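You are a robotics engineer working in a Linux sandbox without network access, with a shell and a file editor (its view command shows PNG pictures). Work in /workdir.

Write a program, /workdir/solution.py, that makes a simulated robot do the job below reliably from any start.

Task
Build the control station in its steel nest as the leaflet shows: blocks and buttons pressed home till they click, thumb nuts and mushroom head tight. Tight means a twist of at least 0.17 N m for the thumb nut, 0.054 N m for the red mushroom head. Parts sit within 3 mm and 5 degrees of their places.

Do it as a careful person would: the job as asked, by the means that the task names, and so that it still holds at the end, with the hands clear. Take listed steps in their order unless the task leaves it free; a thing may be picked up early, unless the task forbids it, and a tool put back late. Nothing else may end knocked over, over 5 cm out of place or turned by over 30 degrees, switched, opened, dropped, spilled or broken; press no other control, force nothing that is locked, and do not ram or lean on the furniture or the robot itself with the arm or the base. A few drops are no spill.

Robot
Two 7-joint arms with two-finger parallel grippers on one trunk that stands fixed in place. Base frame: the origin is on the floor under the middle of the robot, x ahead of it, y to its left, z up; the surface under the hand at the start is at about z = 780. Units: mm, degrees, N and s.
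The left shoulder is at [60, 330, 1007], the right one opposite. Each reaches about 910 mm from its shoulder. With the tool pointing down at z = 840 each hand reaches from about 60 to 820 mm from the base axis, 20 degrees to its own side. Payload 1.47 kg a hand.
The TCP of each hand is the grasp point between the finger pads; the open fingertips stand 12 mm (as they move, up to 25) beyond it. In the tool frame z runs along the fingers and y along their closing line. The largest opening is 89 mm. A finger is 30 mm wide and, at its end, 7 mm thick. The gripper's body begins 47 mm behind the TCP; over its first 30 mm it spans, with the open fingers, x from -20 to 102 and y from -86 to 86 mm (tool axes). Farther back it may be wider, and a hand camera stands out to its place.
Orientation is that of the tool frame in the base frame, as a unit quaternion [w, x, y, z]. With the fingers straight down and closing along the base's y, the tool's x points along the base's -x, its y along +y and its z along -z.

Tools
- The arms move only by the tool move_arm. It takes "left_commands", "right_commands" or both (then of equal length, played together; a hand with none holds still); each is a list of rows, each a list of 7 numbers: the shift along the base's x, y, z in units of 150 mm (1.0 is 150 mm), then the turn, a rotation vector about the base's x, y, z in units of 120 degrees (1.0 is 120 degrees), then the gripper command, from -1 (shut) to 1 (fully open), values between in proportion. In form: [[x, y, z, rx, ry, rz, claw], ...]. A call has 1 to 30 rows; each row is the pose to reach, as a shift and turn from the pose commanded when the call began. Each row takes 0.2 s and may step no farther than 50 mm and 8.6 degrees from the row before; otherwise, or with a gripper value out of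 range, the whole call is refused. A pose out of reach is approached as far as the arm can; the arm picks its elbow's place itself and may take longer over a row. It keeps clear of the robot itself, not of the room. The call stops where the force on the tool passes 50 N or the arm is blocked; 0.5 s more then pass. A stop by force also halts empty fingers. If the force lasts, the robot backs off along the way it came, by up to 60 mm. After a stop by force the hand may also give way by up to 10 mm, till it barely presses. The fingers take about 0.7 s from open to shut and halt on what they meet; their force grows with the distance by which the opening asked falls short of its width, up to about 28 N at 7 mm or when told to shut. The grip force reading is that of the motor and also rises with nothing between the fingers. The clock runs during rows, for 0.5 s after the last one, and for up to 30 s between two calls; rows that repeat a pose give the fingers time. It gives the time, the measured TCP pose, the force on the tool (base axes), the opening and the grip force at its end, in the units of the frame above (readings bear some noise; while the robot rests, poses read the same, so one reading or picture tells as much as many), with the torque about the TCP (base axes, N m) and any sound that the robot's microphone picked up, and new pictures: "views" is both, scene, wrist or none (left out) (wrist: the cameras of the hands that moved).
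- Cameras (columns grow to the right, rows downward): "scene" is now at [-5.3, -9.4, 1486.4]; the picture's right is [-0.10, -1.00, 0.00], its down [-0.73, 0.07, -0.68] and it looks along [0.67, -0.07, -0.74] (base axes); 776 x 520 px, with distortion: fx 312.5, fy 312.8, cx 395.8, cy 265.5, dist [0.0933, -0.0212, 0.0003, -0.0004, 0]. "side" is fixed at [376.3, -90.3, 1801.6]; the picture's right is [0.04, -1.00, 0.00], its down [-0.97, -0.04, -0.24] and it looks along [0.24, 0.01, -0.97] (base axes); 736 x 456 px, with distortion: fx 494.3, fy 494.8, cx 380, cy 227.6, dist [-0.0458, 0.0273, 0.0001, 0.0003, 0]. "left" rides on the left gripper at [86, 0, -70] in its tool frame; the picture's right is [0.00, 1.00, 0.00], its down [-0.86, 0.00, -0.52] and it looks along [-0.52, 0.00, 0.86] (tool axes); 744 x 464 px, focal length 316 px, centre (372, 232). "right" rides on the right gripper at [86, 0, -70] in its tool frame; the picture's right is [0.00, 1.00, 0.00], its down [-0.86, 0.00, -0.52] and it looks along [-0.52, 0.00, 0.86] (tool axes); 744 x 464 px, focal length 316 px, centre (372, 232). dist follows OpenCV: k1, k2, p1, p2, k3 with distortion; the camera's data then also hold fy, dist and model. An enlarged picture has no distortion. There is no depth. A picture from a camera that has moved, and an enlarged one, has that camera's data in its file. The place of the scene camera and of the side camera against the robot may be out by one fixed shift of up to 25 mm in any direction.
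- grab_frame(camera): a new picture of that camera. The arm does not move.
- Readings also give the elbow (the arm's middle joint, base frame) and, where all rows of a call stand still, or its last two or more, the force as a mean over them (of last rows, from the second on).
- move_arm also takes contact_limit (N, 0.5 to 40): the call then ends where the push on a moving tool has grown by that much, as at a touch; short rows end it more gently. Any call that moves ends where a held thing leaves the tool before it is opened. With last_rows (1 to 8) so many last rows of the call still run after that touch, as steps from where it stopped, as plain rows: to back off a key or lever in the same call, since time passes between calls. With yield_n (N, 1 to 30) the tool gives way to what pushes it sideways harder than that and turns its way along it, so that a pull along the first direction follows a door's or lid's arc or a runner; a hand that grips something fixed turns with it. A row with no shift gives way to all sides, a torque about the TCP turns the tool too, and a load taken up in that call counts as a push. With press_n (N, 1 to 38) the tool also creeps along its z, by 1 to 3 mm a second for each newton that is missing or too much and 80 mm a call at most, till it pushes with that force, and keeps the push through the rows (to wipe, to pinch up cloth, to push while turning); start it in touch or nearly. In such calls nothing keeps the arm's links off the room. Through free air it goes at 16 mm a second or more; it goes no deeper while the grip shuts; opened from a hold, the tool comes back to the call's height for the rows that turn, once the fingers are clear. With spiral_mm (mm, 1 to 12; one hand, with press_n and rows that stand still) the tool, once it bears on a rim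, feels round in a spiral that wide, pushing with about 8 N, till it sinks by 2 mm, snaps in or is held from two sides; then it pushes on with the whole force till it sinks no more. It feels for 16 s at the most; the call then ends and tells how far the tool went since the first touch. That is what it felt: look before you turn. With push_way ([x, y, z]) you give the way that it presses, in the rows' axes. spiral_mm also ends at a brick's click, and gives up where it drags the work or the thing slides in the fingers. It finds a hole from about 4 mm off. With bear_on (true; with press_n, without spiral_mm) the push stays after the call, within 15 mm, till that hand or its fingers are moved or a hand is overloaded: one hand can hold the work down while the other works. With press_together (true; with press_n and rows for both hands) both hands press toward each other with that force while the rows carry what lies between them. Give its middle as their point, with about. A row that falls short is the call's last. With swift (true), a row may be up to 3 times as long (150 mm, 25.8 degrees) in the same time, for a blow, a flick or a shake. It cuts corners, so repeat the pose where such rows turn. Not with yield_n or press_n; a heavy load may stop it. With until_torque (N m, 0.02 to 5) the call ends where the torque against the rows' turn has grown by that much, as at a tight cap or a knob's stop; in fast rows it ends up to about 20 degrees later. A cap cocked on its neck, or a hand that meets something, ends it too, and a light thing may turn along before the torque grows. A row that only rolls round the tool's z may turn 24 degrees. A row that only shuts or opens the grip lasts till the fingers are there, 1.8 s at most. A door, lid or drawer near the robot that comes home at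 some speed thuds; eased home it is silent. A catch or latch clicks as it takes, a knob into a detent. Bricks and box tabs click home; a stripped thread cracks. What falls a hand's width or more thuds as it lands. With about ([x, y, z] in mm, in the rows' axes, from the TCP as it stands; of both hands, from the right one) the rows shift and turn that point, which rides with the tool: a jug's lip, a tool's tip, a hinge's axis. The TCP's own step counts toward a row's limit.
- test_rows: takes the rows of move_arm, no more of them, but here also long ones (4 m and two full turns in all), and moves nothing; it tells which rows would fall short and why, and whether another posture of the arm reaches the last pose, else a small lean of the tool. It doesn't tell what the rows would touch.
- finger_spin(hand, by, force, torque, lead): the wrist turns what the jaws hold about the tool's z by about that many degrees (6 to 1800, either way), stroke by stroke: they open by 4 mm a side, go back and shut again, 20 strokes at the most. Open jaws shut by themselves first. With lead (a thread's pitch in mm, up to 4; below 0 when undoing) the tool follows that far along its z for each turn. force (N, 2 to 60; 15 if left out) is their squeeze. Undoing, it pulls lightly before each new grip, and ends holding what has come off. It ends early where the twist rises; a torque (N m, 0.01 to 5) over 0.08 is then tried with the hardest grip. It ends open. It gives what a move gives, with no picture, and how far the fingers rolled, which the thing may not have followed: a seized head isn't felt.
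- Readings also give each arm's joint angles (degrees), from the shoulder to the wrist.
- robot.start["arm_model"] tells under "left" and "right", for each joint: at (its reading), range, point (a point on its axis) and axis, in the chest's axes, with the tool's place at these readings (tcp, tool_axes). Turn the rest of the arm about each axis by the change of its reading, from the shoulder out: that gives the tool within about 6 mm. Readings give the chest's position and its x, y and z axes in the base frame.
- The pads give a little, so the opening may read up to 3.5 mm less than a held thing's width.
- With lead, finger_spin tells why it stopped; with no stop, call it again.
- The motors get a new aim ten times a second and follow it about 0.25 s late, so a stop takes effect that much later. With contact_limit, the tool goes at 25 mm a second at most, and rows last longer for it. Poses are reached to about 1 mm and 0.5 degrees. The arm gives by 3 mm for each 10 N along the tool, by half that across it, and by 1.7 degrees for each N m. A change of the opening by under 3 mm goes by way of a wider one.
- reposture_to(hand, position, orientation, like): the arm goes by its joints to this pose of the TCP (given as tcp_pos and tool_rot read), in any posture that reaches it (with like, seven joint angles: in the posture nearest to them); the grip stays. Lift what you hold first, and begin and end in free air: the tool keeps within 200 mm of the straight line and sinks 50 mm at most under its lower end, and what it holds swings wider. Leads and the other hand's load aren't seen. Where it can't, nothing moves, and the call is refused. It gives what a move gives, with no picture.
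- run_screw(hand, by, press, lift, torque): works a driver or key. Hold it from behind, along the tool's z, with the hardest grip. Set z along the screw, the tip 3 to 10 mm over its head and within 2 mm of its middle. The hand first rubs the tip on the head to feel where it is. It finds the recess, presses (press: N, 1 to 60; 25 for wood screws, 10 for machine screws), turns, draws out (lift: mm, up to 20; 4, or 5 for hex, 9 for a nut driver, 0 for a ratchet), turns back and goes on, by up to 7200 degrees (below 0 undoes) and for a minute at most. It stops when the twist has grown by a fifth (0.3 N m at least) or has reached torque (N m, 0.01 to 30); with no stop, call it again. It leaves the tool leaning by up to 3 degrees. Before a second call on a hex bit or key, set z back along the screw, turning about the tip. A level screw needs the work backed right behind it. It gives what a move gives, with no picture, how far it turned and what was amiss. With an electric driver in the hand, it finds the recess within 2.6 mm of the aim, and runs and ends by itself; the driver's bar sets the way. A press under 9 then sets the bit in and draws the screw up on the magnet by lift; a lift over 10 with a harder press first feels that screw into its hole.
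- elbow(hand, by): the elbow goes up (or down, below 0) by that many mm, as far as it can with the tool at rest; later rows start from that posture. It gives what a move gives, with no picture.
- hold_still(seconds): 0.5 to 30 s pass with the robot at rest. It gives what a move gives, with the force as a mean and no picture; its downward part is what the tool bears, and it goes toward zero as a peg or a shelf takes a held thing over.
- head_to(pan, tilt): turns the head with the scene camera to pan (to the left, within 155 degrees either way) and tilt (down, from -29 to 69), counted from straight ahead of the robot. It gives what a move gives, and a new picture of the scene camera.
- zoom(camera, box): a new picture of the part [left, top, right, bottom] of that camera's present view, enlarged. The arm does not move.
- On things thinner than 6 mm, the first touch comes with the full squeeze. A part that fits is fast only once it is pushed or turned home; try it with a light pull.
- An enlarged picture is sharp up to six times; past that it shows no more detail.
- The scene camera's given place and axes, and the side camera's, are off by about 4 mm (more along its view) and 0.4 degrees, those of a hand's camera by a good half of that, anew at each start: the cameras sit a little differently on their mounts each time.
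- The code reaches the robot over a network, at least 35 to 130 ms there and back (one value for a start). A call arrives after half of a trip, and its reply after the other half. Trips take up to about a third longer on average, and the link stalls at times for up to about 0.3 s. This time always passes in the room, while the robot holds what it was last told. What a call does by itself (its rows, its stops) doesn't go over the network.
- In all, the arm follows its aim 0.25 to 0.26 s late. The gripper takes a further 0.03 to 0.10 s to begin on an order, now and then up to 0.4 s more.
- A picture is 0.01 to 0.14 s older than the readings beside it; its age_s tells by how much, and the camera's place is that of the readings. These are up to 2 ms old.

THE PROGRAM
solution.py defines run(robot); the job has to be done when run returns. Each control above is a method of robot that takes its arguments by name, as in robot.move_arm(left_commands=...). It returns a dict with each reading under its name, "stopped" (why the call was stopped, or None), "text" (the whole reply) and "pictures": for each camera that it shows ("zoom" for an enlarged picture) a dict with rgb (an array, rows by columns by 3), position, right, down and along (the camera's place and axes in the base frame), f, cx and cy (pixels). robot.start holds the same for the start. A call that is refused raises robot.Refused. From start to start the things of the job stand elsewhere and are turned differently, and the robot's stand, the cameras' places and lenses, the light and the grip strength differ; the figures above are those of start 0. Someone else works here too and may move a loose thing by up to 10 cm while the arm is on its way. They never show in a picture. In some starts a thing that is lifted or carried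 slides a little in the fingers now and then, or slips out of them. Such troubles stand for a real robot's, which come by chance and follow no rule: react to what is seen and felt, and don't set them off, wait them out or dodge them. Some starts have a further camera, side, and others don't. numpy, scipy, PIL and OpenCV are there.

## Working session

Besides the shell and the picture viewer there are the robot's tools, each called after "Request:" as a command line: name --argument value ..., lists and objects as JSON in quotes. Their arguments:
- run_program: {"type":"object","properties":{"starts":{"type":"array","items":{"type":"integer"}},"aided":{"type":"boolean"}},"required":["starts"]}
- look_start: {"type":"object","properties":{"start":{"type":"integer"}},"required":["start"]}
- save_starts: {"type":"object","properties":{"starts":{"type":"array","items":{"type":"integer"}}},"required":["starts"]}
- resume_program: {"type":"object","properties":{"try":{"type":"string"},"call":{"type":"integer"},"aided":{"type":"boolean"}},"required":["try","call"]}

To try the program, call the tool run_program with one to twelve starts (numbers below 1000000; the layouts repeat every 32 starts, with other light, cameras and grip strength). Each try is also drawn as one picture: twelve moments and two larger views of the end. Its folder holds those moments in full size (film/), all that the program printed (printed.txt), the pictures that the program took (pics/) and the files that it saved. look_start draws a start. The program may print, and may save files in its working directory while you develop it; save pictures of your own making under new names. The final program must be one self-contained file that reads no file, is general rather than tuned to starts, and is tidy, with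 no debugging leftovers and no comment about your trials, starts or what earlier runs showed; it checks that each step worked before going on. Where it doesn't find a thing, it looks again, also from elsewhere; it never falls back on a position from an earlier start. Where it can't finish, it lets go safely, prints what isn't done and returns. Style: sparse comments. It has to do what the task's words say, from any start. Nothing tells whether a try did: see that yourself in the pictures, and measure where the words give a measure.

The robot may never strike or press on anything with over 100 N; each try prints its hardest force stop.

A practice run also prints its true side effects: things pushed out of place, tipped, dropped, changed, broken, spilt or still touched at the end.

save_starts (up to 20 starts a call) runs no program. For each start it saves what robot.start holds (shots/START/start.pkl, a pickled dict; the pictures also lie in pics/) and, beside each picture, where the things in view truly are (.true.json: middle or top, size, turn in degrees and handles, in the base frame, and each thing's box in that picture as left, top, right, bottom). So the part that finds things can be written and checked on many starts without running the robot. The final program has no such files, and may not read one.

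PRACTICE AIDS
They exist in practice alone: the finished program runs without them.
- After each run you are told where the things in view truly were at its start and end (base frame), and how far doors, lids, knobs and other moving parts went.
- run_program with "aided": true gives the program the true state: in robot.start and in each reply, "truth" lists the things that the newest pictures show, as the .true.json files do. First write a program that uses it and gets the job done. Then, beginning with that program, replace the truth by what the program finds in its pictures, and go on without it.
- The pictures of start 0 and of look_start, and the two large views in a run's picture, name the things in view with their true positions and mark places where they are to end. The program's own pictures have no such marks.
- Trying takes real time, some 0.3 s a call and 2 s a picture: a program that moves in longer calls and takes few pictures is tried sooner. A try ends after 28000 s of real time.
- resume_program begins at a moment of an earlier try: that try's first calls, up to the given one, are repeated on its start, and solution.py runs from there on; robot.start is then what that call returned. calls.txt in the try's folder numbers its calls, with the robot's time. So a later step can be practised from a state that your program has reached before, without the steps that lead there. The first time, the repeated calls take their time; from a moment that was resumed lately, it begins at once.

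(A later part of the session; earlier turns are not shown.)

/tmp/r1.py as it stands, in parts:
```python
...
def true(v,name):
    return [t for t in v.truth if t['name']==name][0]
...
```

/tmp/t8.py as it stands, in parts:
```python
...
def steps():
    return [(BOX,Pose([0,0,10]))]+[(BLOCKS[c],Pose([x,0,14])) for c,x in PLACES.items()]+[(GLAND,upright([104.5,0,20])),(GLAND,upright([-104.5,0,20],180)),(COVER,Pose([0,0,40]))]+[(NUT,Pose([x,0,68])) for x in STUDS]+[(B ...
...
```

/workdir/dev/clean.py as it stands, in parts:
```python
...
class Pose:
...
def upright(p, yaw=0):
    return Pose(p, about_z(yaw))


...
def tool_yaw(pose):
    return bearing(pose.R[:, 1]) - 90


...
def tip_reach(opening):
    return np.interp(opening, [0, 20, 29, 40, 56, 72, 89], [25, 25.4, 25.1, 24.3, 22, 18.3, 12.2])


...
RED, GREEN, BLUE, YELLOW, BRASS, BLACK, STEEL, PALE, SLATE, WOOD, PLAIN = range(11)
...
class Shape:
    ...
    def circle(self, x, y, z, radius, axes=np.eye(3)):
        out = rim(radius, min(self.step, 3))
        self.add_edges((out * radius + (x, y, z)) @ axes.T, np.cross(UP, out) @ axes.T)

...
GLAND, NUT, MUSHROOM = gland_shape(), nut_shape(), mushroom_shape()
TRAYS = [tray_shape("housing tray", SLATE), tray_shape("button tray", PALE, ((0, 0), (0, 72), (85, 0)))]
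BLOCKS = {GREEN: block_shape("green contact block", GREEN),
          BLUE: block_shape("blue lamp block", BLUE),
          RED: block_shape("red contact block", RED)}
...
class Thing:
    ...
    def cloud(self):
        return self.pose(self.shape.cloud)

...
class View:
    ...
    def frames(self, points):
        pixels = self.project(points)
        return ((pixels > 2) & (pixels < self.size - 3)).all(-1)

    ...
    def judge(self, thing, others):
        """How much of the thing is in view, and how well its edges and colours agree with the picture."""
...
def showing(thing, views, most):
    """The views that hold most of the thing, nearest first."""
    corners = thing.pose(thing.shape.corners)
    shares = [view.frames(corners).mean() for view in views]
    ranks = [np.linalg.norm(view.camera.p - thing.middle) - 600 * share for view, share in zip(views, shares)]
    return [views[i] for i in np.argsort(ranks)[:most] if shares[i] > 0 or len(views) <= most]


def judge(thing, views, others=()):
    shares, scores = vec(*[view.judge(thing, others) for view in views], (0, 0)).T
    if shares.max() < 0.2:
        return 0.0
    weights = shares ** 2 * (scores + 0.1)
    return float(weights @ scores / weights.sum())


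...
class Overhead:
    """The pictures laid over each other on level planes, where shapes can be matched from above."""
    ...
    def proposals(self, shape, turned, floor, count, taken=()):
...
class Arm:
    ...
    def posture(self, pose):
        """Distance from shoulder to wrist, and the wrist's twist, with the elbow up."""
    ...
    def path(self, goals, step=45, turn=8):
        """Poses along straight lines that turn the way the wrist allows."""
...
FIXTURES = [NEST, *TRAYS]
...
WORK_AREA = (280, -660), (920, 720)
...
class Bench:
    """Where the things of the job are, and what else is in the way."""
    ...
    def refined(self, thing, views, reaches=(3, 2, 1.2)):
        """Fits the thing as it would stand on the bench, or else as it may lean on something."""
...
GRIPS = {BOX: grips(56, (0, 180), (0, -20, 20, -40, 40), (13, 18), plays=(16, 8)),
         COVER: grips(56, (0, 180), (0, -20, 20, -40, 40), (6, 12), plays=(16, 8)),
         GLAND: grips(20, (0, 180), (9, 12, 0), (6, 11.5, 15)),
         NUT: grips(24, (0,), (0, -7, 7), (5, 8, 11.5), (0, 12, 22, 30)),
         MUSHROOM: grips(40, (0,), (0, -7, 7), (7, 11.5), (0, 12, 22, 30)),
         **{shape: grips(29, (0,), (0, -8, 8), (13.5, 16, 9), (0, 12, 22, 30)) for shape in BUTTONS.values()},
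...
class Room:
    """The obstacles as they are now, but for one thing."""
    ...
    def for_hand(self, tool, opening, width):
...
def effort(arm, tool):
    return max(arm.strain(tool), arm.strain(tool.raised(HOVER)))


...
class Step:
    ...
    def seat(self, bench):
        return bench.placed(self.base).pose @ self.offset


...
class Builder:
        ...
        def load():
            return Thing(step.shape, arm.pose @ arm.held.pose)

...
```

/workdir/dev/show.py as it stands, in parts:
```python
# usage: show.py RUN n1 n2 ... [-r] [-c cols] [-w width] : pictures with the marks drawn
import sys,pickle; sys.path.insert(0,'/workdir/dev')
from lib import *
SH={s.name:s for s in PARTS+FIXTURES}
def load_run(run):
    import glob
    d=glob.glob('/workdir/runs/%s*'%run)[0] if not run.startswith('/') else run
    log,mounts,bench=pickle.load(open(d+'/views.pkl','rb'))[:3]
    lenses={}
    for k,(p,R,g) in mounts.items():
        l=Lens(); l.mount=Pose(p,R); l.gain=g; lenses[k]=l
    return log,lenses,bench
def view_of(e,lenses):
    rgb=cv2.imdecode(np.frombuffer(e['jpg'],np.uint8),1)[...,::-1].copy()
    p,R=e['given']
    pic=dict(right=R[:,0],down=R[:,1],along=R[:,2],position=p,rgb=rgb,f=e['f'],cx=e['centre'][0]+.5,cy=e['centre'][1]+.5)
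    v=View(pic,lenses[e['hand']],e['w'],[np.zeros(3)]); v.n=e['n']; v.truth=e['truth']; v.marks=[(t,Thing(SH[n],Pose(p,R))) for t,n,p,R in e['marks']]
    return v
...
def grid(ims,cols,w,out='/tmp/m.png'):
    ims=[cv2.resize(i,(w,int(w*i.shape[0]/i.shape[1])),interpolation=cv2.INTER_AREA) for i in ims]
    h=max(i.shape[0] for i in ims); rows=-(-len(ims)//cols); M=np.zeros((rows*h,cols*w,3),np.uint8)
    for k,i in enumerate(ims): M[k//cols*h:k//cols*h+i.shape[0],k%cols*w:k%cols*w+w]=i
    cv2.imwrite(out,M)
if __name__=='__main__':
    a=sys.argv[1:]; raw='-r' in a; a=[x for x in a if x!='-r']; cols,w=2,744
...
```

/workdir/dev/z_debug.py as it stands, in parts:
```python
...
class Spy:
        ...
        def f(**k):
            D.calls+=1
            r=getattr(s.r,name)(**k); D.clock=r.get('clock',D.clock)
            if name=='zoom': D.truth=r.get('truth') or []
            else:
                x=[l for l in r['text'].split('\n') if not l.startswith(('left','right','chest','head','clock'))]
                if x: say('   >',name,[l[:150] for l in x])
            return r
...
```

View /tmp/m.png

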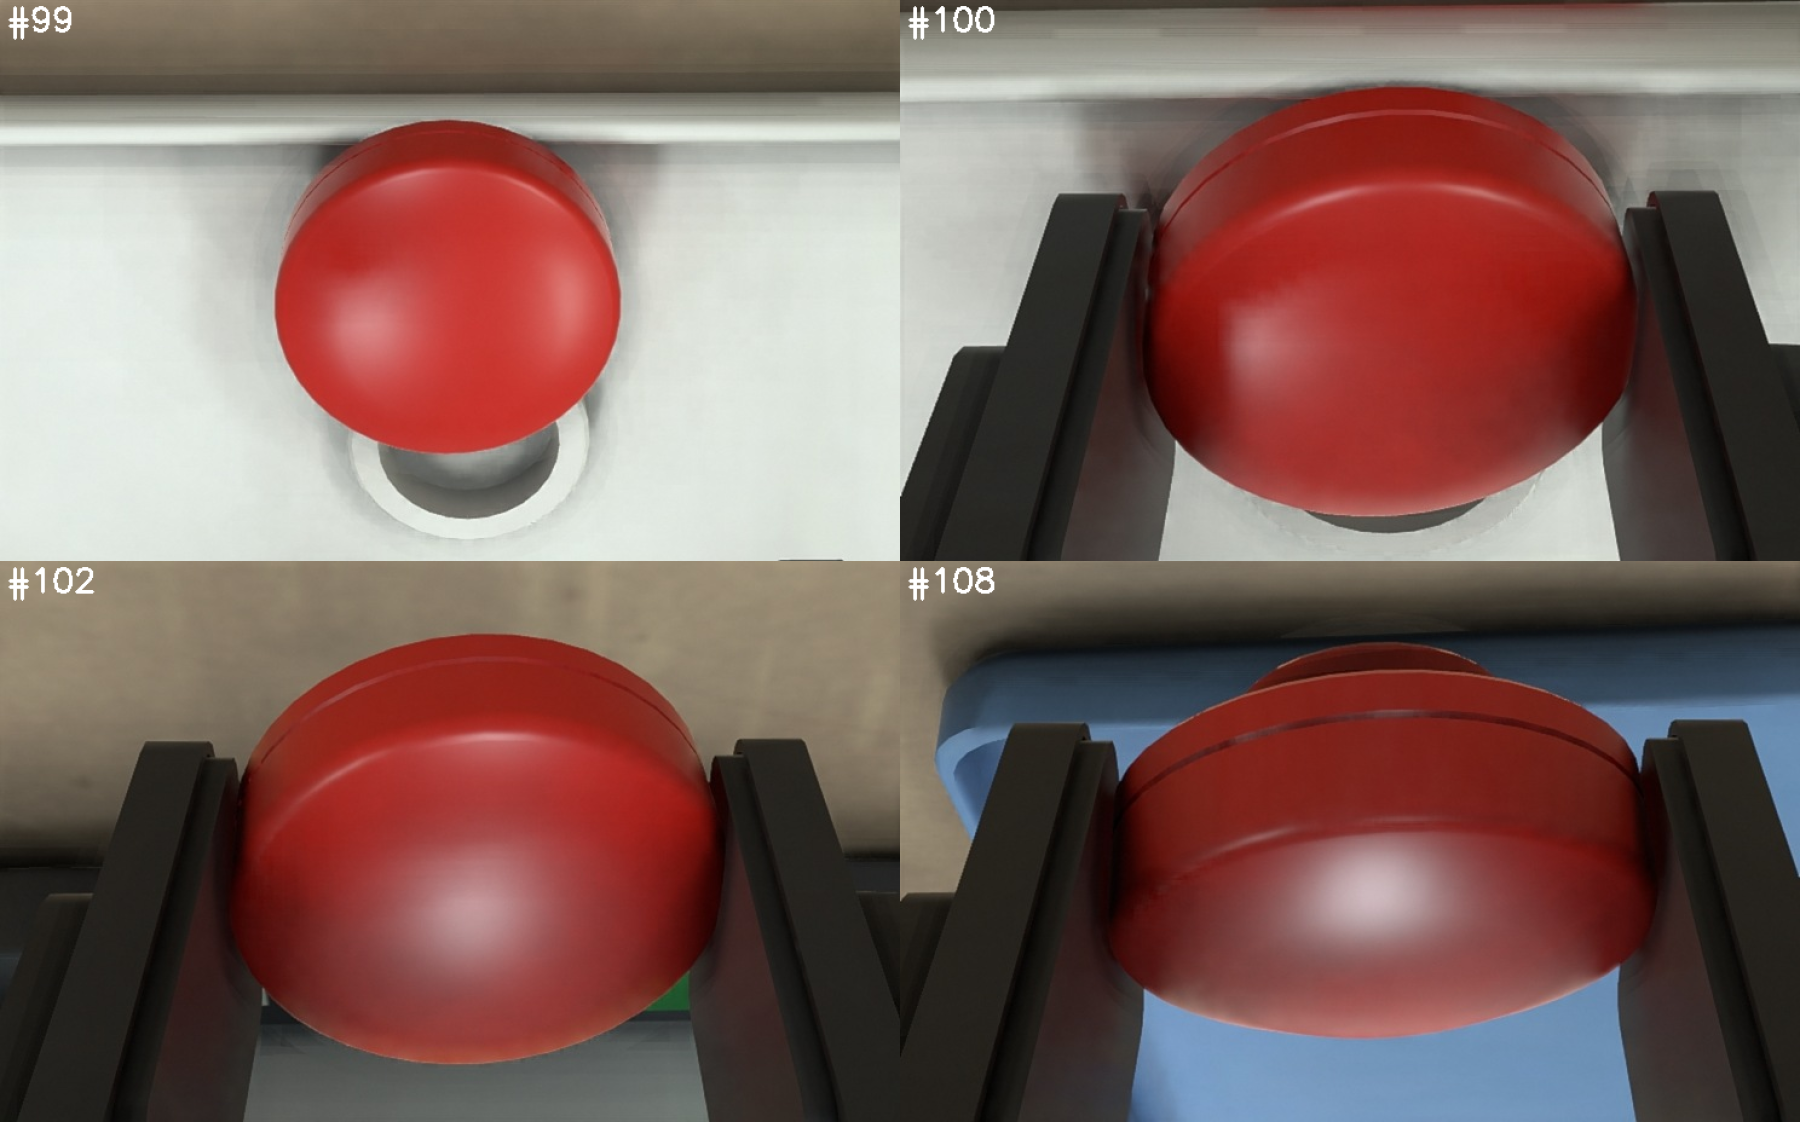

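```bash
cd /workdir; cat > dev/top.py <<'E'
import sys; sys.path.insert(0,'/workdir/dev')
from show import *
def bench_of(b):
    B=Bench(); B.clutter,B.bare,B.height=b[1],b[2],b[3]
    for n,p,R in b[0]: (B.fixed if SH[n] in FIXTURES else B.loose).append(Thing(SH[n],Pose(p,R)))
    return B
def top(B,extra=None):
    im=np.full((700,1400,3),60,np.uint8); f=lambda p:(int(720-p[1]),int(950-p[0]))
    for x,y,r in B.bare:
        if r>0: cv2.circle(im,f((x,y)),2,(90,90,90),-1)
    for t in B.things:
        for p in t.cloud[::3]: cv2.circle(im,f(p),0,(255,255,255),-1)
    for p in B.clutter[np.argsort(B.clutter[:,2])]:
        c=cv2.applyColorMap(np.uint8([[np.clip((p[2]-780)/250*255,0,255)]]),cv2.COLORMAP_JET)[0,0].tolist(); cv2.circle(im,f(p),2,c,-1)
    for x in range(300,951,100): cv2.putText(im,str(x),f((x,715)),0,.4,(0,255,255))
    for y in range(-600,701,100): cv2.putText(im,str(y),f((260,y)),0,.4,(0,255,255))
    return im
if __name__=='__main__':
    grid([top(bench_of(load_run(r)[2])) for r in sys.argv[1:]],1,1400)
E
python3 dev/top.py 013_start1/ 2>&1 | tail -1; sed -i "s#d=glob.glob('/workdir/runs/%s\*'%run)\[0\] if not run.startswith('/') else run#d='/workdir/runs/'+run#" dev/show.py; python3 dev/top.py 013_start1; cp /tmp/m.png /tmp/top.png; python3 dev/show.py 013_start1 107 9 10 11 013_start11 63 48 -c 2 -w 744
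```

```text
NotADirectoryError: [Errno 20] Not a directory: '/workdir/runs/013_start1/log.txt/views.pkl'
```

View /tmp/top.png

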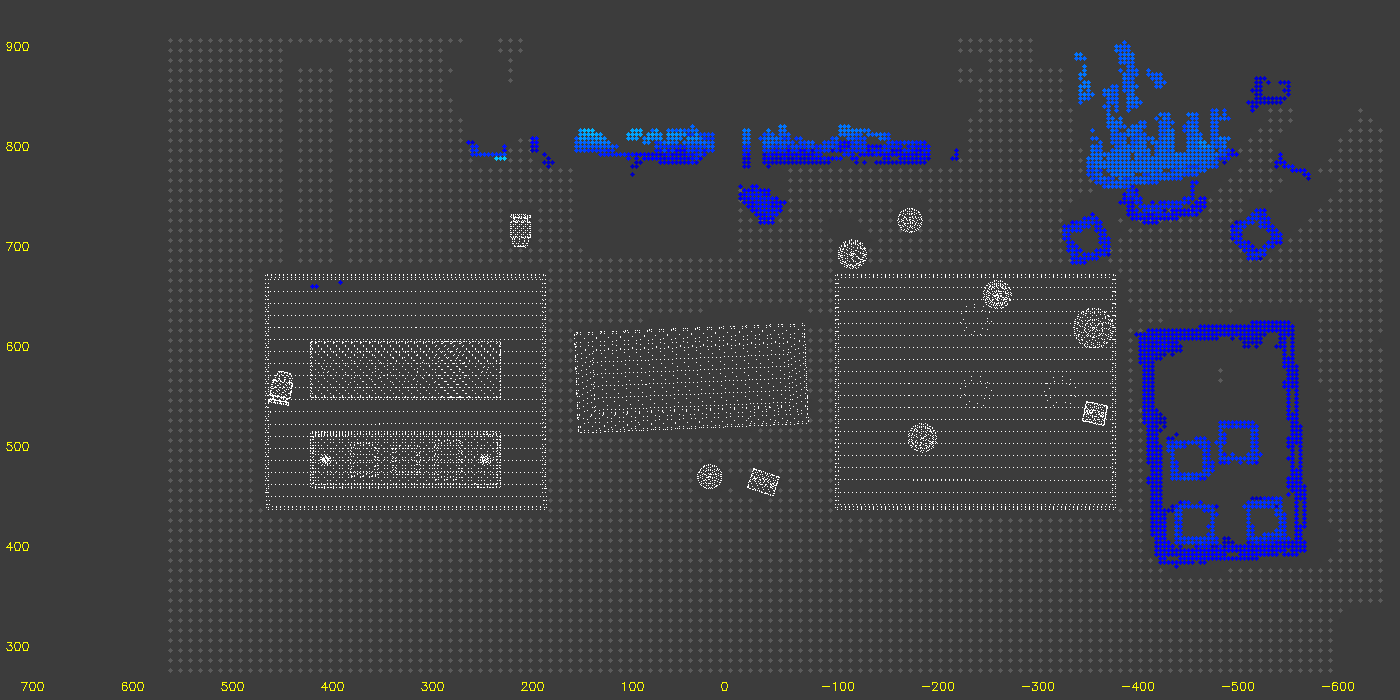

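View /tmp/m.png

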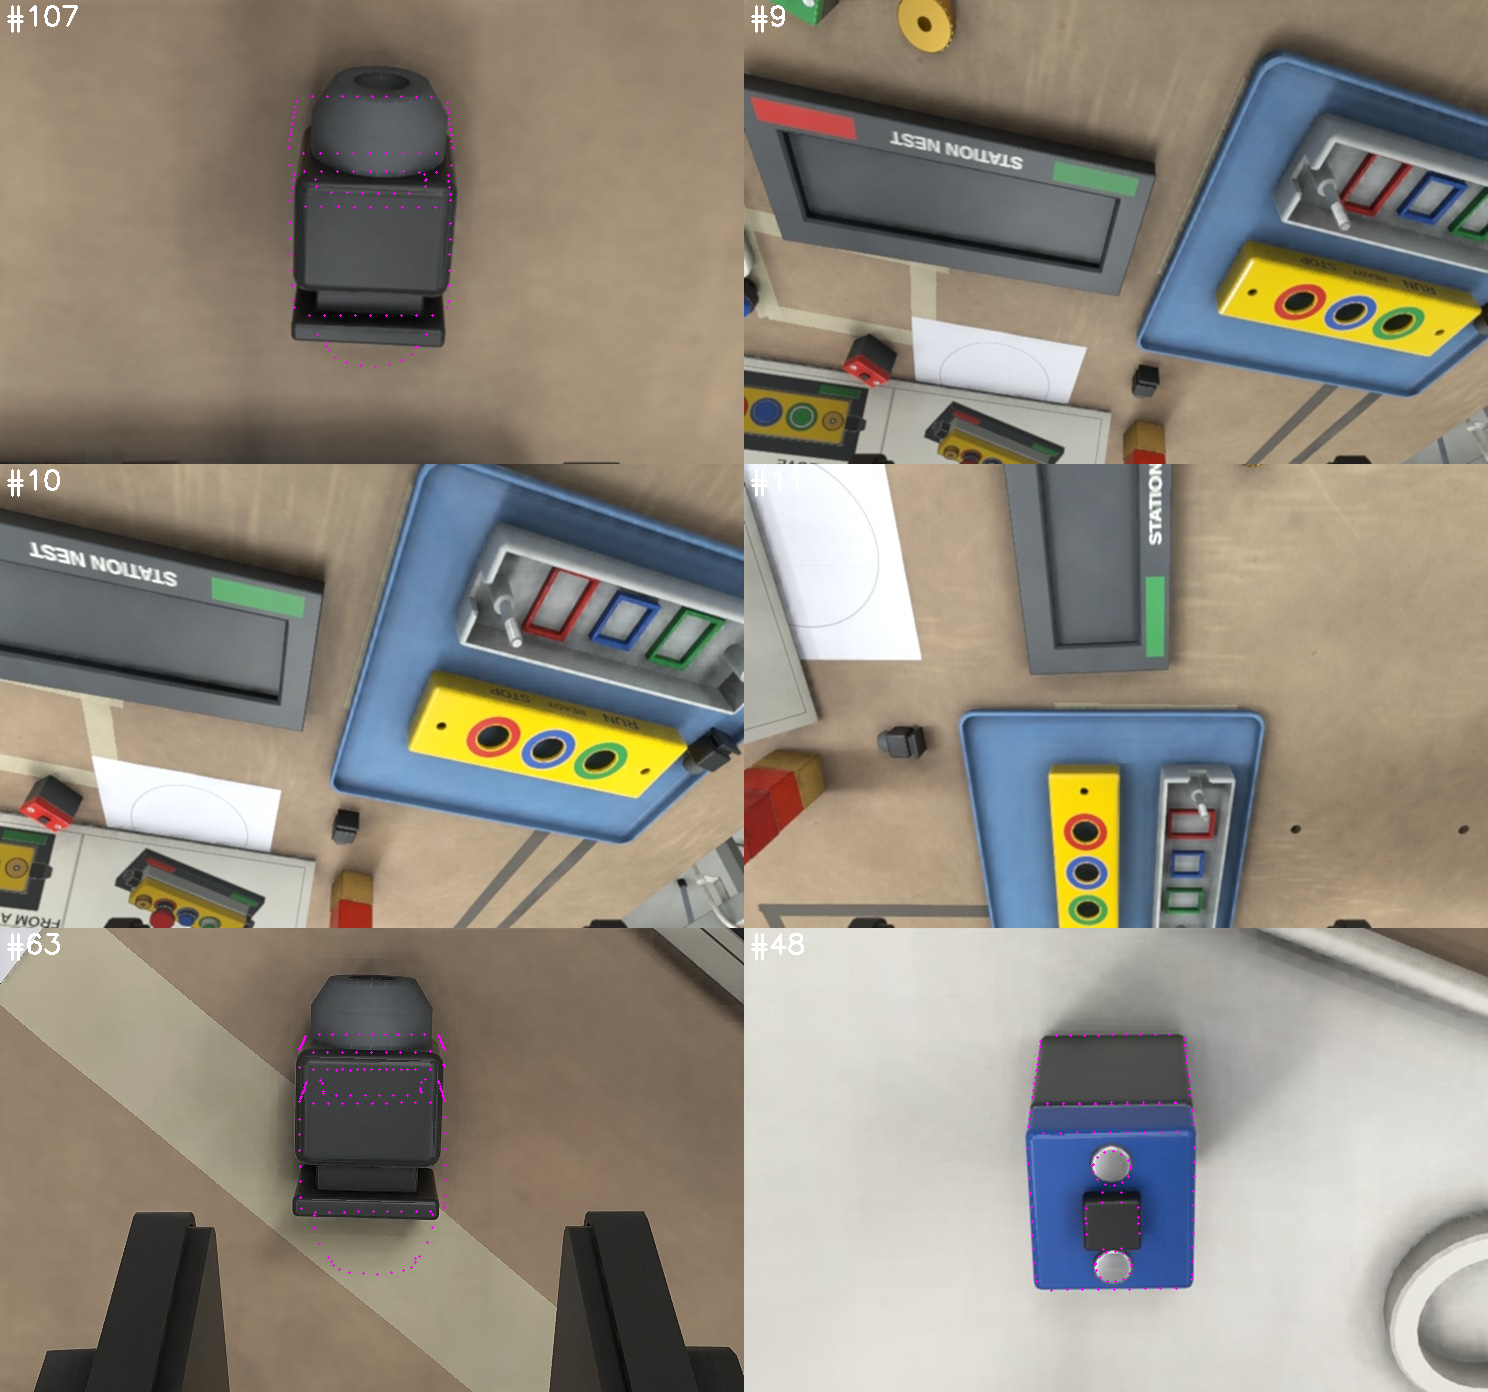

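```bash
cd /workdir; cat > /tmp/p1.py <<'E'
import sys; sys.path.insert(0,'/workdir/dev')
from top import *
log,lenses,bench=load_run('013_start11'); B=bench_of(bench)
class R: start={'chest position':[0,0,1007],'text':'','stopped':None,**{h+k:v for h in('left','right') for k,v in {'_tool_rot':[0,0,1,0],'_tcp_pos':[400,0,1000],'_contact_force':[0,0,0],'_wrist_torque':[0,0,0],'_gripper_width':89,'_joint angles':[0]*7}.items()}}
b=Builder(R); b.bench=B
for s in b.steps[:4]:
    t=[t for t in B.loose if t.shape is s.shape][0]; B.loose.remove(t); t.pose=s.seat(B); B.built.append(t)
step=b.steps[4]; part=[t for t in B.loose if t.shape is GLAND][0]; print(part.pose.p,part.pose.yaw)
room=Room(B,part)
for nm,pose in (('src',part.pose),('goal',step.seat(B)),('goal2',b.steps[5].seat(B))):
  for g in GRIPS[GLAND]:
    tool=pose@g.pose
    if abs(180-g.pose.tilt)<1: print(nm,g.opening,(g.pose@Pose([0,0,tip_reach(20)])).p,round(tool_yaw(tool)),'room %.1f'%room.for_hand(tool,g.opening,g.width),[np.round(a.posture(tool)) for a in b.arms],['%.1f'%effort(a,tool) for a in b.arms])
c=B.clutter; print(c[np.linalg.norm(c[:,:2]-part.pose.p[:2],axis=1)<50])
views=[view_of(e,lenses) for e in log[:30]]
t=Thing(GLAND,upright([743,40,780],38)); vs=showing(t,views,4); f=B.refined(t,vs); print(f.score,f.pose.p,f.pose.yaw,[v.n for v in vs],[v.judge(f,[]) for v in vs])
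E
python3 /tmp/p1.py
```

```text
[652.99 406.83 783.96] 2.092031732562185
src 32 [9. 0. 6.] 2 room 0.0 [array([536., 175.]), array([878., 131.])] ['inf', 'inf']
src 27 [9. 0. 6.] 2 room 0.0 [array([536., 175.]), array([878., 131.])] ['inf', 'inf']
src 32 [ 9.   0.  11.5] 2 room 0.0 [array([537., 175.]), array([878., 131.])] ['inf', 'inf']
src 27 [ 9.   0.  11.5] 2 room 0.0 [array([537., 175.]), array([878., 131.])] ['inf', 'inf']
src 32 [ 9.  0. 15.] 2 room 0.0 [array([537., 175.]), array([879., 131.])] ['inf', 'inf']
src 27 [ 9.  0. 15.] 2 room 0.0 [array([537., 175.]), array([879., 131.])] ['inf', 'inf']
src 32 [12.  0.  6.] 2 room 0.0 [array([539., 175.]), array([880., 132.])] ['inf', 'inf']
src 27 [12.  0.  6.] 2 room 0.0 [array([539., 175.]), array([880., 132.])] ['inf', 'inf']
src 32 [12.   0.  11.5] 2 room 0.0 [array([540., 175.]), array([880., 132.])] ['inf', 'inf']
src 27 [12.   0.  11.5] 2 room 0.0 [array([540., 175.]), array([880., 132.])] ['inf', 'inf']
src 32 [12.  0. 15.] 2 room 0.0 [array([540., 175.]), array([880., 132.])] ['inf', 'inf']
src 27 [12.  0. 15.] 2 room 0.0 [array([540., 175.]), array([880., 132.])] ['inf', 'inf']
src 32 [0. 0. 6.] 2 room 0.0 [array([527., 175.]), array([872., 131.])] ['inf', 'inf']
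src 27 [0. 0. 6.] 2 room 0.0 [array([527., 175.]), array([872., 131.])] ['inf', 'inf']
src 32 [ 0.   0.  11.5] 2 room 0.0 [array([528., 175.]), array([872., 131.])] ['inf', 'inf']
src 27 [ 0.   0.  11.5] 2 room 0.0 [array([528., 175.]), array([872., 131.])] ['inf', 'inf']
src 32 [ 0.  0. 15.] 2 room 0.0 [array([529., 175.]), array([873., 131.])] ['inf', 'inf']
src 27 [ 0.  0. 15.] 2 room 0.0 [array([529., 175.]), array([873., 131.])] ['inf', 'inf']
src 32 [9. 0. 6.] -178 room 0.0 [array([536.,  -5.]), array([878., -49.])] ['0.0', 'inf']
src 27 [9. 0. 6.] -178 room 0.0 [array([536.,  -5.]), array([878., -49.])] ['0.0', 'inf']
src 32 [ 9.   0.  11.5] -178 room 0.0 [array([537.,  -5.]), array([878., -49.])] ['0.0', 'inf']
src 27 [ 9.   0.  11.5] -178 room 0.0 [array([537.,  -5.]), array([878., -49.])] ['0.0', 'inf']
src 32 [ 9.  0. 15.] -178 room 0.0 [array([537.,  -5.]), array([879., -49.])] ['0.0', 'inf']
src 27 [ 9.  0. 15.] -178 room 0.0 [array([537.,  -5.]), array([879., -49.])] ['0.0', 'inf']
src 32 [12.  0.  6.] -178 room 0.0 [array([539.,  -5.]), array([880., -48.])] ['0.0', 'inf']
src 27 [12.  0.  6.] -178 room 0.0 [array([539.,  -5.]), array([880., -48.])] ['0.0', 'inf']
src 32 [12.   0.  11.5] -178 room 0.0 [array([540.,  -5.]), array([880., -48.])] ['0.0', 'inf']
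src 27 [12.   0.  11.5] -178 room 0.0 [array([540.,  -5.]), array([880., -48.])] ['0.0', 'inf']
src 32 [12.  0. 15.] -178 room 0.0 [array([540.,  -5.]), array([880., -48.])] ['0.0', 'inf']
src 27 [12.  0. 15.] -178 room 0.0 [array([540.,  -5.]), array([880., -48.])] ['0.0', 'inf']
src 32 [0. 0. 6.] -178 room 0.0 [array([527.,  -5.]), array([872., -49.])] ['0.0', 'inf']
src 27 [0. 0. 6.] -178 room 0.0 [array([527.,  -5.]), array([872., -49.])] ['0.0', 'inf']
src 32 [ 0.   0.  11.5] -178 room 0.0 [array([528.,  -5.]), array([872., -49.])] ['0.0', 'inf']
src 27 [ 0.   0.  11.5] -178 room 0.0 [array([528.,  -5.]), array([872., -49.])] ['0.0', 'inf']
src 32 [ 0.  0. 15.] -178 room 0.0 [array([529.,  -5.]), array([873., -49.])] ['0.0', 'inf']
src 27 [ 0.  0. 15.] -178 room 0.0 [array([529.,  -5.]), array([873., -49.])] ['0.0', 'inf']
goal 32 [9. 0. 6.] 66 room 3.5 [array([ 363., -100.]), array([ 628., -167.])] ['0.3', 'inf']
goal 27 [9. 0. 6.] 66 room 3.5 [array([ 363., -100.]), array([ 628., -167.])] ['0.3', 'inf']
goal 32 [ 9.   0.  11.5] 66 room 3.5 [array([ 364., -100.]), array([ 629., -167.])] ['0.3', 'inf']
goal 27 [ 9.   0.  11.5] 66 room 3.5 [array([ 364., -100.]), array([ 629., -167.])] ['0.3', 'inf']
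goal 32 [ 9.  0. 15.] 66 room 3.5 [array([ 365., -100.]), array([ 629., -167.])] ['0.3', 'inf']
goal 27 [ 9.  0. 15.] 66 room 3.5 [array([ 365., -100.]), array([ 629., -167.])] ['0.3', 'inf']
goal 32 [12.  0.  6.] 66 room 6.5 [array([ 363., -101.]), array([ 631., -167.])] ['0.3', 'inf']
goal 27 [12.  0.  6.] 66 room 6.5 [array([ 363., -101.]), array([ 631., -167.])] ['0.3', 'inf']
goal 32 [12.   0.  11.5] 66 room 6.5 [array([ 364., -101.]), array([ 632., -167.])] ['0.3', 'inf']
goal 27 [12.   0.  11.5] 66 room 6.5 [array([ 364., -101.]), array([ 632., -167.])] ['0.3', 'inf']
goal 32 [12.  0. 15.] 66 room 6.5 [array([ 365., -101.]), array([ 632., -167.])] ['0.3', 'inf']
goal 27 [12.  0. 15.] 66 room 6.5 [array([ 365., -101.]), array([ 632., -167.])] ['0.3', 'inf']
goal 32 [0. 0. 6.] 66 room 0.0 [array([361., -99.]), array([ 619., -167.])] ['0.2', 'inf']
goal 27 [0. 0. 6.] 66 room 0.0 [array([361., -99.]), array([ 619., -167.])] ['0.2', 'inf']
goal 32 [ 0.   0.  11.5] 66 room 0.0 [array([362., -99.]), array([ 620., -167.])] ['0.2', 'inf']
goal 27 [ 0.   0.  11.5] 66 room 0.0 [array([362., -99.]), array([ 620., -167.])] ['0.2', 'inf']
goal 32 [ 0.  0. 15.] 66 room 0.0 [array([363., -99.]), array([ 620., -167.])] ['0.2', 'inf']
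goal 27 [ 0.  0. 15.] 66 room 0.0 [array([363., -99.]), array([ 620., -167.])] ['0.2', 'inf']
goal 32 [9. 0. 6.] -114 room 3.5 [array([363.,  80.]), array([628.,  13.])] ['0.2', 'inf']
goal 27 [9. 0. 6.] -114 room 3.5 [array([363.,  80.]), array([628.,  13.])] ['0.2', 'inf']
goal 32 [ 9.   0.  11.5] -114 room 3.5 [array([364.,  80.]), array([629.,  13.])] ['0.2', 'inf']
goal 27 [ 9.   0.  11.5] -114 room 3.5 [array([364.,  80.]), array([629.,  13.])] ['0.2', 'inf']
goal 32 [ 9.  0. 15.] -114 room 3.5 [array([365.,  80.]), array([629.,  13.])] ['0.2', 'inf']
goal 27 [ 9.  0. 15.] -114 room 3.5 [array([365.,  80.]), array([629.,  13.])] ['0.2', 'inf']
goal 32 [12.  0.  6.] -114 room 6.5 [array([363.,  79.]), array([631.,  13.])] ['0.2', 'inf']
goal 27 [12.  0.  6.] -114 room 6.5 [array([363.,  79.]), array([631.,  13.])] ['0.2', 'inf']
goal 32 [12.   0.  11.5] -114 room 6.5 [array([364.,  79.]), array([632.,  13.])] ['0.2', 'inf']
goal 27 [12.   0.  11.5] -114 room 6.5 [array([364.,  79.]), array([632.,  13.])] ['0.2', 'inf']
goal 32 [12.  0. 15.] -114 room 6.5 [array([365.,  79.]), array([632.,  13.])] ['0.2', 'inf']
goal 27 [12.  0. 15.] -114 room 6.5 [array([365.,  79.]), array([632.,  13.])] ['0.2', 'inf']
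goal 32 [0. 0. 6.] -114 room 0.0 [array([361.,  81.]), array([619.,  13.])] ['0.2', '1.9']
goal 27 [0. 0. 6.] -114 room 0.0 [array([361.,  81.]), array([619.,  13.])] ['0.2', '1.9']
goal 32 [ 0.   0.  11.5] -114 room 0.0 [array([362.,  81.]), array([620.,  13.])] ['0.2', '2.0']
goal 27 [ 0.   0.  11.5] -114 room 0.0 [array([362.,  81.]), array([620.,  13.])] ['0.2', '2.0']
goal 32 [ 0.  0. 15.] -114 room 0.0 [array([363.,  81.]), array([620.,  13.])] ['0.2', '2.0']
goal 27 [ 0.  0. 15.] -114 room 0.0 [array([363.,  81.]), array([620.,  13.])] ['0.2', '2.0']
goal2 32 [9. 0. 6.] -114 room 3.5 [array([381., 109.]), array([412.,  19.])] ['0.3', '0.0']
goal2 27 [9. 0. 6.] -114 room 3.5 [array([381., 109.]), array([412.,  19.])] ['0.3', '0.0']
goal2 32 [ 9.   0.  11.5] -114 room 3.5 [array([382., 109.]), array([413.,  19.])] ['0.3', '0.0']
goal2 27 [ 9.   0.  11.5] -114 room 3.5 [array([382., 109.]), array([413.,  19.])] ['0.3', '0.0']
goal2 32 [ 9.  0. 15.] -114 room 3.5 [array([383., 109.]), array([413.,  19.])] ['0.3', '0.0']
goal2 27 [ 9.  0. 15.] -114 room 3.5 [array([383., 109.]), array([413.,  19.])] ['0.3', '0.0']
goal2 32 [12.  0.  6.] -114 room 6.5 [array([382., 110.]), array([409.,  19.])] ['0.3', '0.0']
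goal2 27 [12.  0.  6.] -114 room 6.5 [array([382., 110.]), array([409.,  19.])] ['0.3', '0.0']
goal2 32 [12.   0.  11.5] -114 room 6.5 [array([383., 110.]), array([410.,  19.])] ['0.3', '0.0']
goal2 27 [12.   0.  11.5] -114 room 6.5 [array([383., 110.]), array([410.,  19.])] ['0.3', '0.0']
goal2 32 [12.  0. 15.] -114 room 6.5 [array([384., 110.]), array([411.,  19.])] ['0.3', '0.0']
goal2 27 [12.  0. 15.] -114 room 6.5 [array([384., 110.]), array([411.,  19.])] ['0.3', '0.0']
goal2 32 [0. 0. 6.] -114 room 0.0 [array([378., 108.]), array([420.,  19.])] ['0.3', '0.0']
goal2 27 [0. 0. 6.] -114 room 0.0 [array([378., 108.]), array([420.,  19.])] ['0.3', '0.0']
goal2 32 [ 0.   0.  11.5] -114 room 0.0 [array([379., 108.]), array([421.,  19.])] ['0.3', '0.0']
goal2 27 [ 0.   0.  11.5] -114 room 0.0 [array([379., 108.]), array([421.,  19.])] ['0.3', '0.0']
goal2 32 [ 0.  0. 15.] -114 room 0.0 [array([380., 108.]), array([422.,  19.])] ['0.3', '0.0']
goal2 27 [ 0.  0. 15.] -114 room 0.0 [array([380., 108.]), array([422.,  19.])] ['0.3', '0.0']
goal2 32 [9. 0. 6.] 66 room 3.5 [array([381., -71.]), array([ 412., -161.])] ['0.2', 'inf']
goal2 27 [9. 0. 6.] 66 room 3.5 [array([381., -71.]), array([ 412., -161.])] ['0.2', 'inf']
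goal2 32 [ 9.   0.  11.5] 66 room 3.5 [array([382., -71.]), array([ 413., -161.])] ['0.2', 'inf']
goal2 27 [ 9.   0.  11.5] 66 room 3.5 [array([382., -71.]), array([ 413., -161.])] ['0.2', 'inf']
goal2 32 [ 9.  0. 15.] 66 room 3.5 [array([383., -71.]), array([ 413., -161.])] ['0.2', 'inf']
goal2 27 [ 9.  0. 15.] 66 room 3.5 [array([383., -71.]), array([ 413., -161.])] ['0.2', 'inf']
goal2 32 [12.  0.  6.] 66 room 6.5 [array([382., -70.]), array([ 409., -161.])] ['0.2', 'inf']
goal2 27 [12.  0.  6.] 66 room 6.5 [array([382., -70.]), array([ 409., -161.])] ['0.2', 'inf']
goal2 32 [12.   0.  11.5] 66 room 6.5 [array([383., -70.]), array([ 410., -161.])] ['0.2', 'inf']
goal2 27 [12.   0.  11.5] 66 room 6.5 [array([383., -70.]), array([ 410., -161.])] ['0.2', 'inf']
goal2 32 [12.  0. 15.] 66 room 6.5 [array([384., -70.]), array([ 411., -161.])] ['0.2', 'inf']
goal2 27 [12.  0. 15.] 66 room 6.5 [array([384., -70.]), array([ 411., -161.])] ['0.2', 'inf']
goal2 32 [0. 0. 6.] 66 room 0.0 [array([378., -72.]), array([ 420., -161.])] ['0.2', 'inf']
goal2 27 [0. 0. 6.] 66 room 0.0 [array([378., -72.]), array([ 420., -161.])] ['0.2', 'inf']
goal2 32 [ 0.   0.  11.5] 66 room 0.0 [array([379., -72.]), array([ 421., -161.])] ['0.2', 'inf']
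goal2 27 [ 0.   0.  11.5] 66 room 0.0 [array([379., -72.]), array([ 421., -161.])] ['0.2', 'inf']
goal2 32 [ 0.  0. 15.] 66 room 0.0 [array([380., -72.]), array([ 422., -161.])] ['0.2', 'inf']
goal2 27 [ 0.  0. 15.] 66 room 0.0 [array([380., -72.]), array([ 422., -161.])] ['0.2', 'inf']
[[664. 424. 804.]]
0.7735231033978005 [743.52  39.68 779.93] 36.500608559396404 [11, 8, 24, 10] [(np.float64(1.0), np.float64(0.7645592517665825)), (np.float64(1.0), np.float64(0.7719849081018466)), (np.float64(1.0), np.float64(0.7980367379379212)), (np.float64(1.0), np.float64(0.7584694750155441))]
```

```bash
cd /workdir; cat > /tmp/p2.py <<'E'
import sys; sys.path.insert(0,'/workdir/dev')
from top import *
for run,shape,at,yaw in (('013_start11',GLAND,(743,40),38),('013_start1',BLOCKS[RED],(747,-40),133),('013_start1',GLAND,(724,200),-2)):
    log,lenses,bench=load_run(run); B=bench_of(bench)
    views=[view_of(e,lenses) for e in log[2:30]]
    O=Overhead(views,*WORK_AREA)
    B.loose=[t for t in B.loose if np.linalg.norm(t.pose.p[:2]-at)>20]
    taken=[t for t in B.things if t.shape not in TRAYS]
    P=O.proposals(shape,np.eye(3),782,30,taken)
    print(run,shape.name,[(i,p.p[:2].round(),round(p.yaw)) for i,p in enumerate(P) if np.linalg.norm(p.p[:2]-at)<25],len(P))
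    print([tuple(p.p[:2].round().astype(int).tolist()) for p in P[:12]])
    t=Thing(shape,upright([*at,780],yaw)); vs=showing(t,views,4); f=B.refined(t,vs); print(f.score,f.pose.p,f.pose.yaw,[v.n for v in vs],[np.round(v.judge(f,[]),2) for v in vs],[v.n for v in views if v.frames(t.middle)])
E
python3 /tmp/p2.py; cat > /tmp/p3.py <<'E'
import json,glob,numpy as np
for s in range(16):
    T={}
    for f in glob.glob('/workdir/shots/%d/pics/*.true.json'%s):
        d=json.load(open(f)); d=d if isinstance(d,list) else d.get('things',d)
        for t in d: T[t['name']]=t
    n=T.get('steel nest')
    if not n: print(s,'none'); continue
    c=np.array(n['centre'][:2]); a=np.radians(n['yaw']); u=np.array([np.cos(a),np.sin(a)])
    print(s,c,n['yaw'],[round(min(np.linalg.norm(c+k*u-[60,y]) for y in(330,-330))) for k in(-104,-80,42,80,104)])
E
python3 /tmp/p3.py
```

```text
013_start11 gland [(13, array([736.,  40.]), -90)] 30
[(888, -470), (890, -590), (892, -534), (386, 642), (806, 132), (794, -48), (802, -620), (716, 704), (566, -646), (794, -2), (818, 162), (400, 710)]
0.7735231033978005 [743.52  39.68 779.93] 36.500608559396404 [11, 8, 24, 10] [array([1.  , 0.76]), array([1.  , 0.77]), array([1. , 0.8]), array([1.  , 0.76])] [6, 7, 8, 9, 10, 11, 21, 22, 23, 24]
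013_start1 red contact block [(1, array([742., -38.]), 165)] 18
[(816, -154), (742, -38), (816, 228), (870, 176), (420, -490), (844, 220), (414, -462), (438, -484), (428, -462), (442, -464), (782, -184), (890, 42)]
0.7884538413612027 [747.26 -41.02 780.59] 132.70728338207536 [24, 21, 22, 8] [array([1.  , 0.71]), array([1.  , 0.84]), array([1.  , 0.77]), array([1.  , 0.82])] [7, 8, 9, 10, 21, 22, 23, 24]
013_start1 gland [(2, array([718., 200.]), 180)] 30
[(890, -576), (908, 552), (718, 200), (906, -380), (730, -652), (794, -146), (468, -652), (910, -164), (906, -512), (910, -338), (594, -652), (706, -652)]
0.7184136786614033 [723.97 199.16 780.6 ] -1.4608706891985528 [8, 6, 11, 10] [array([1.  , 0.86]), array([1.  , 0.62]), array([1.  , 0.69]), array([1.  , 0.67])] [5, 6, 7, 8, 9, 10, 11, 12]
0 [690. -20.] -91.0 [678, 687, 684, 669, 661]
1 [572.  29.] -88.0 [545, 555, 603, 586, 575]
2 [483.  15.] -174.0 [608, 589, 497, 472, 456]
3 [575. 133.] -94.0 [531, 534, 565, 580, 590]
4 [443.  27.] -81.0 [418, 433, 501, 483, 473]
5 [650. -30.] -89.0 [641, 652, 645, 631, 623]
6 [563. 130.] -90.0 [512, 517, 558, 576, 588]
7 [500. 174.] -137.0 [523, 509, 449, 436, 429]
8 [555. 143.] -16.0 [426, 449, 571, 609, 633]
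9 [471. 204.] 176.0 [532, 508, 389, 352, 329]
10 [583. 184.] -177.0 [642, 619, 503, 468, 446]
11 [434. 127.] 66.0 [446, 439, 424, 427, 430]
12 [458.  70.] -2.0 [390, 409, 512, 545, 567]
13 [505. -10.] -16.0 [465, 486, 575, 601, 618]
14 [563. 130.] -90.0 [512, 517, 558, 576, 588]
15 [563.  80.] -90.0 [524, 531, 582, 602, 589]
```

```bash
cd /workdir; python3 dev/show.py 013_start14 53 54 57 60 38 33 -c 2 -w 900
```

```text
(no output)
```

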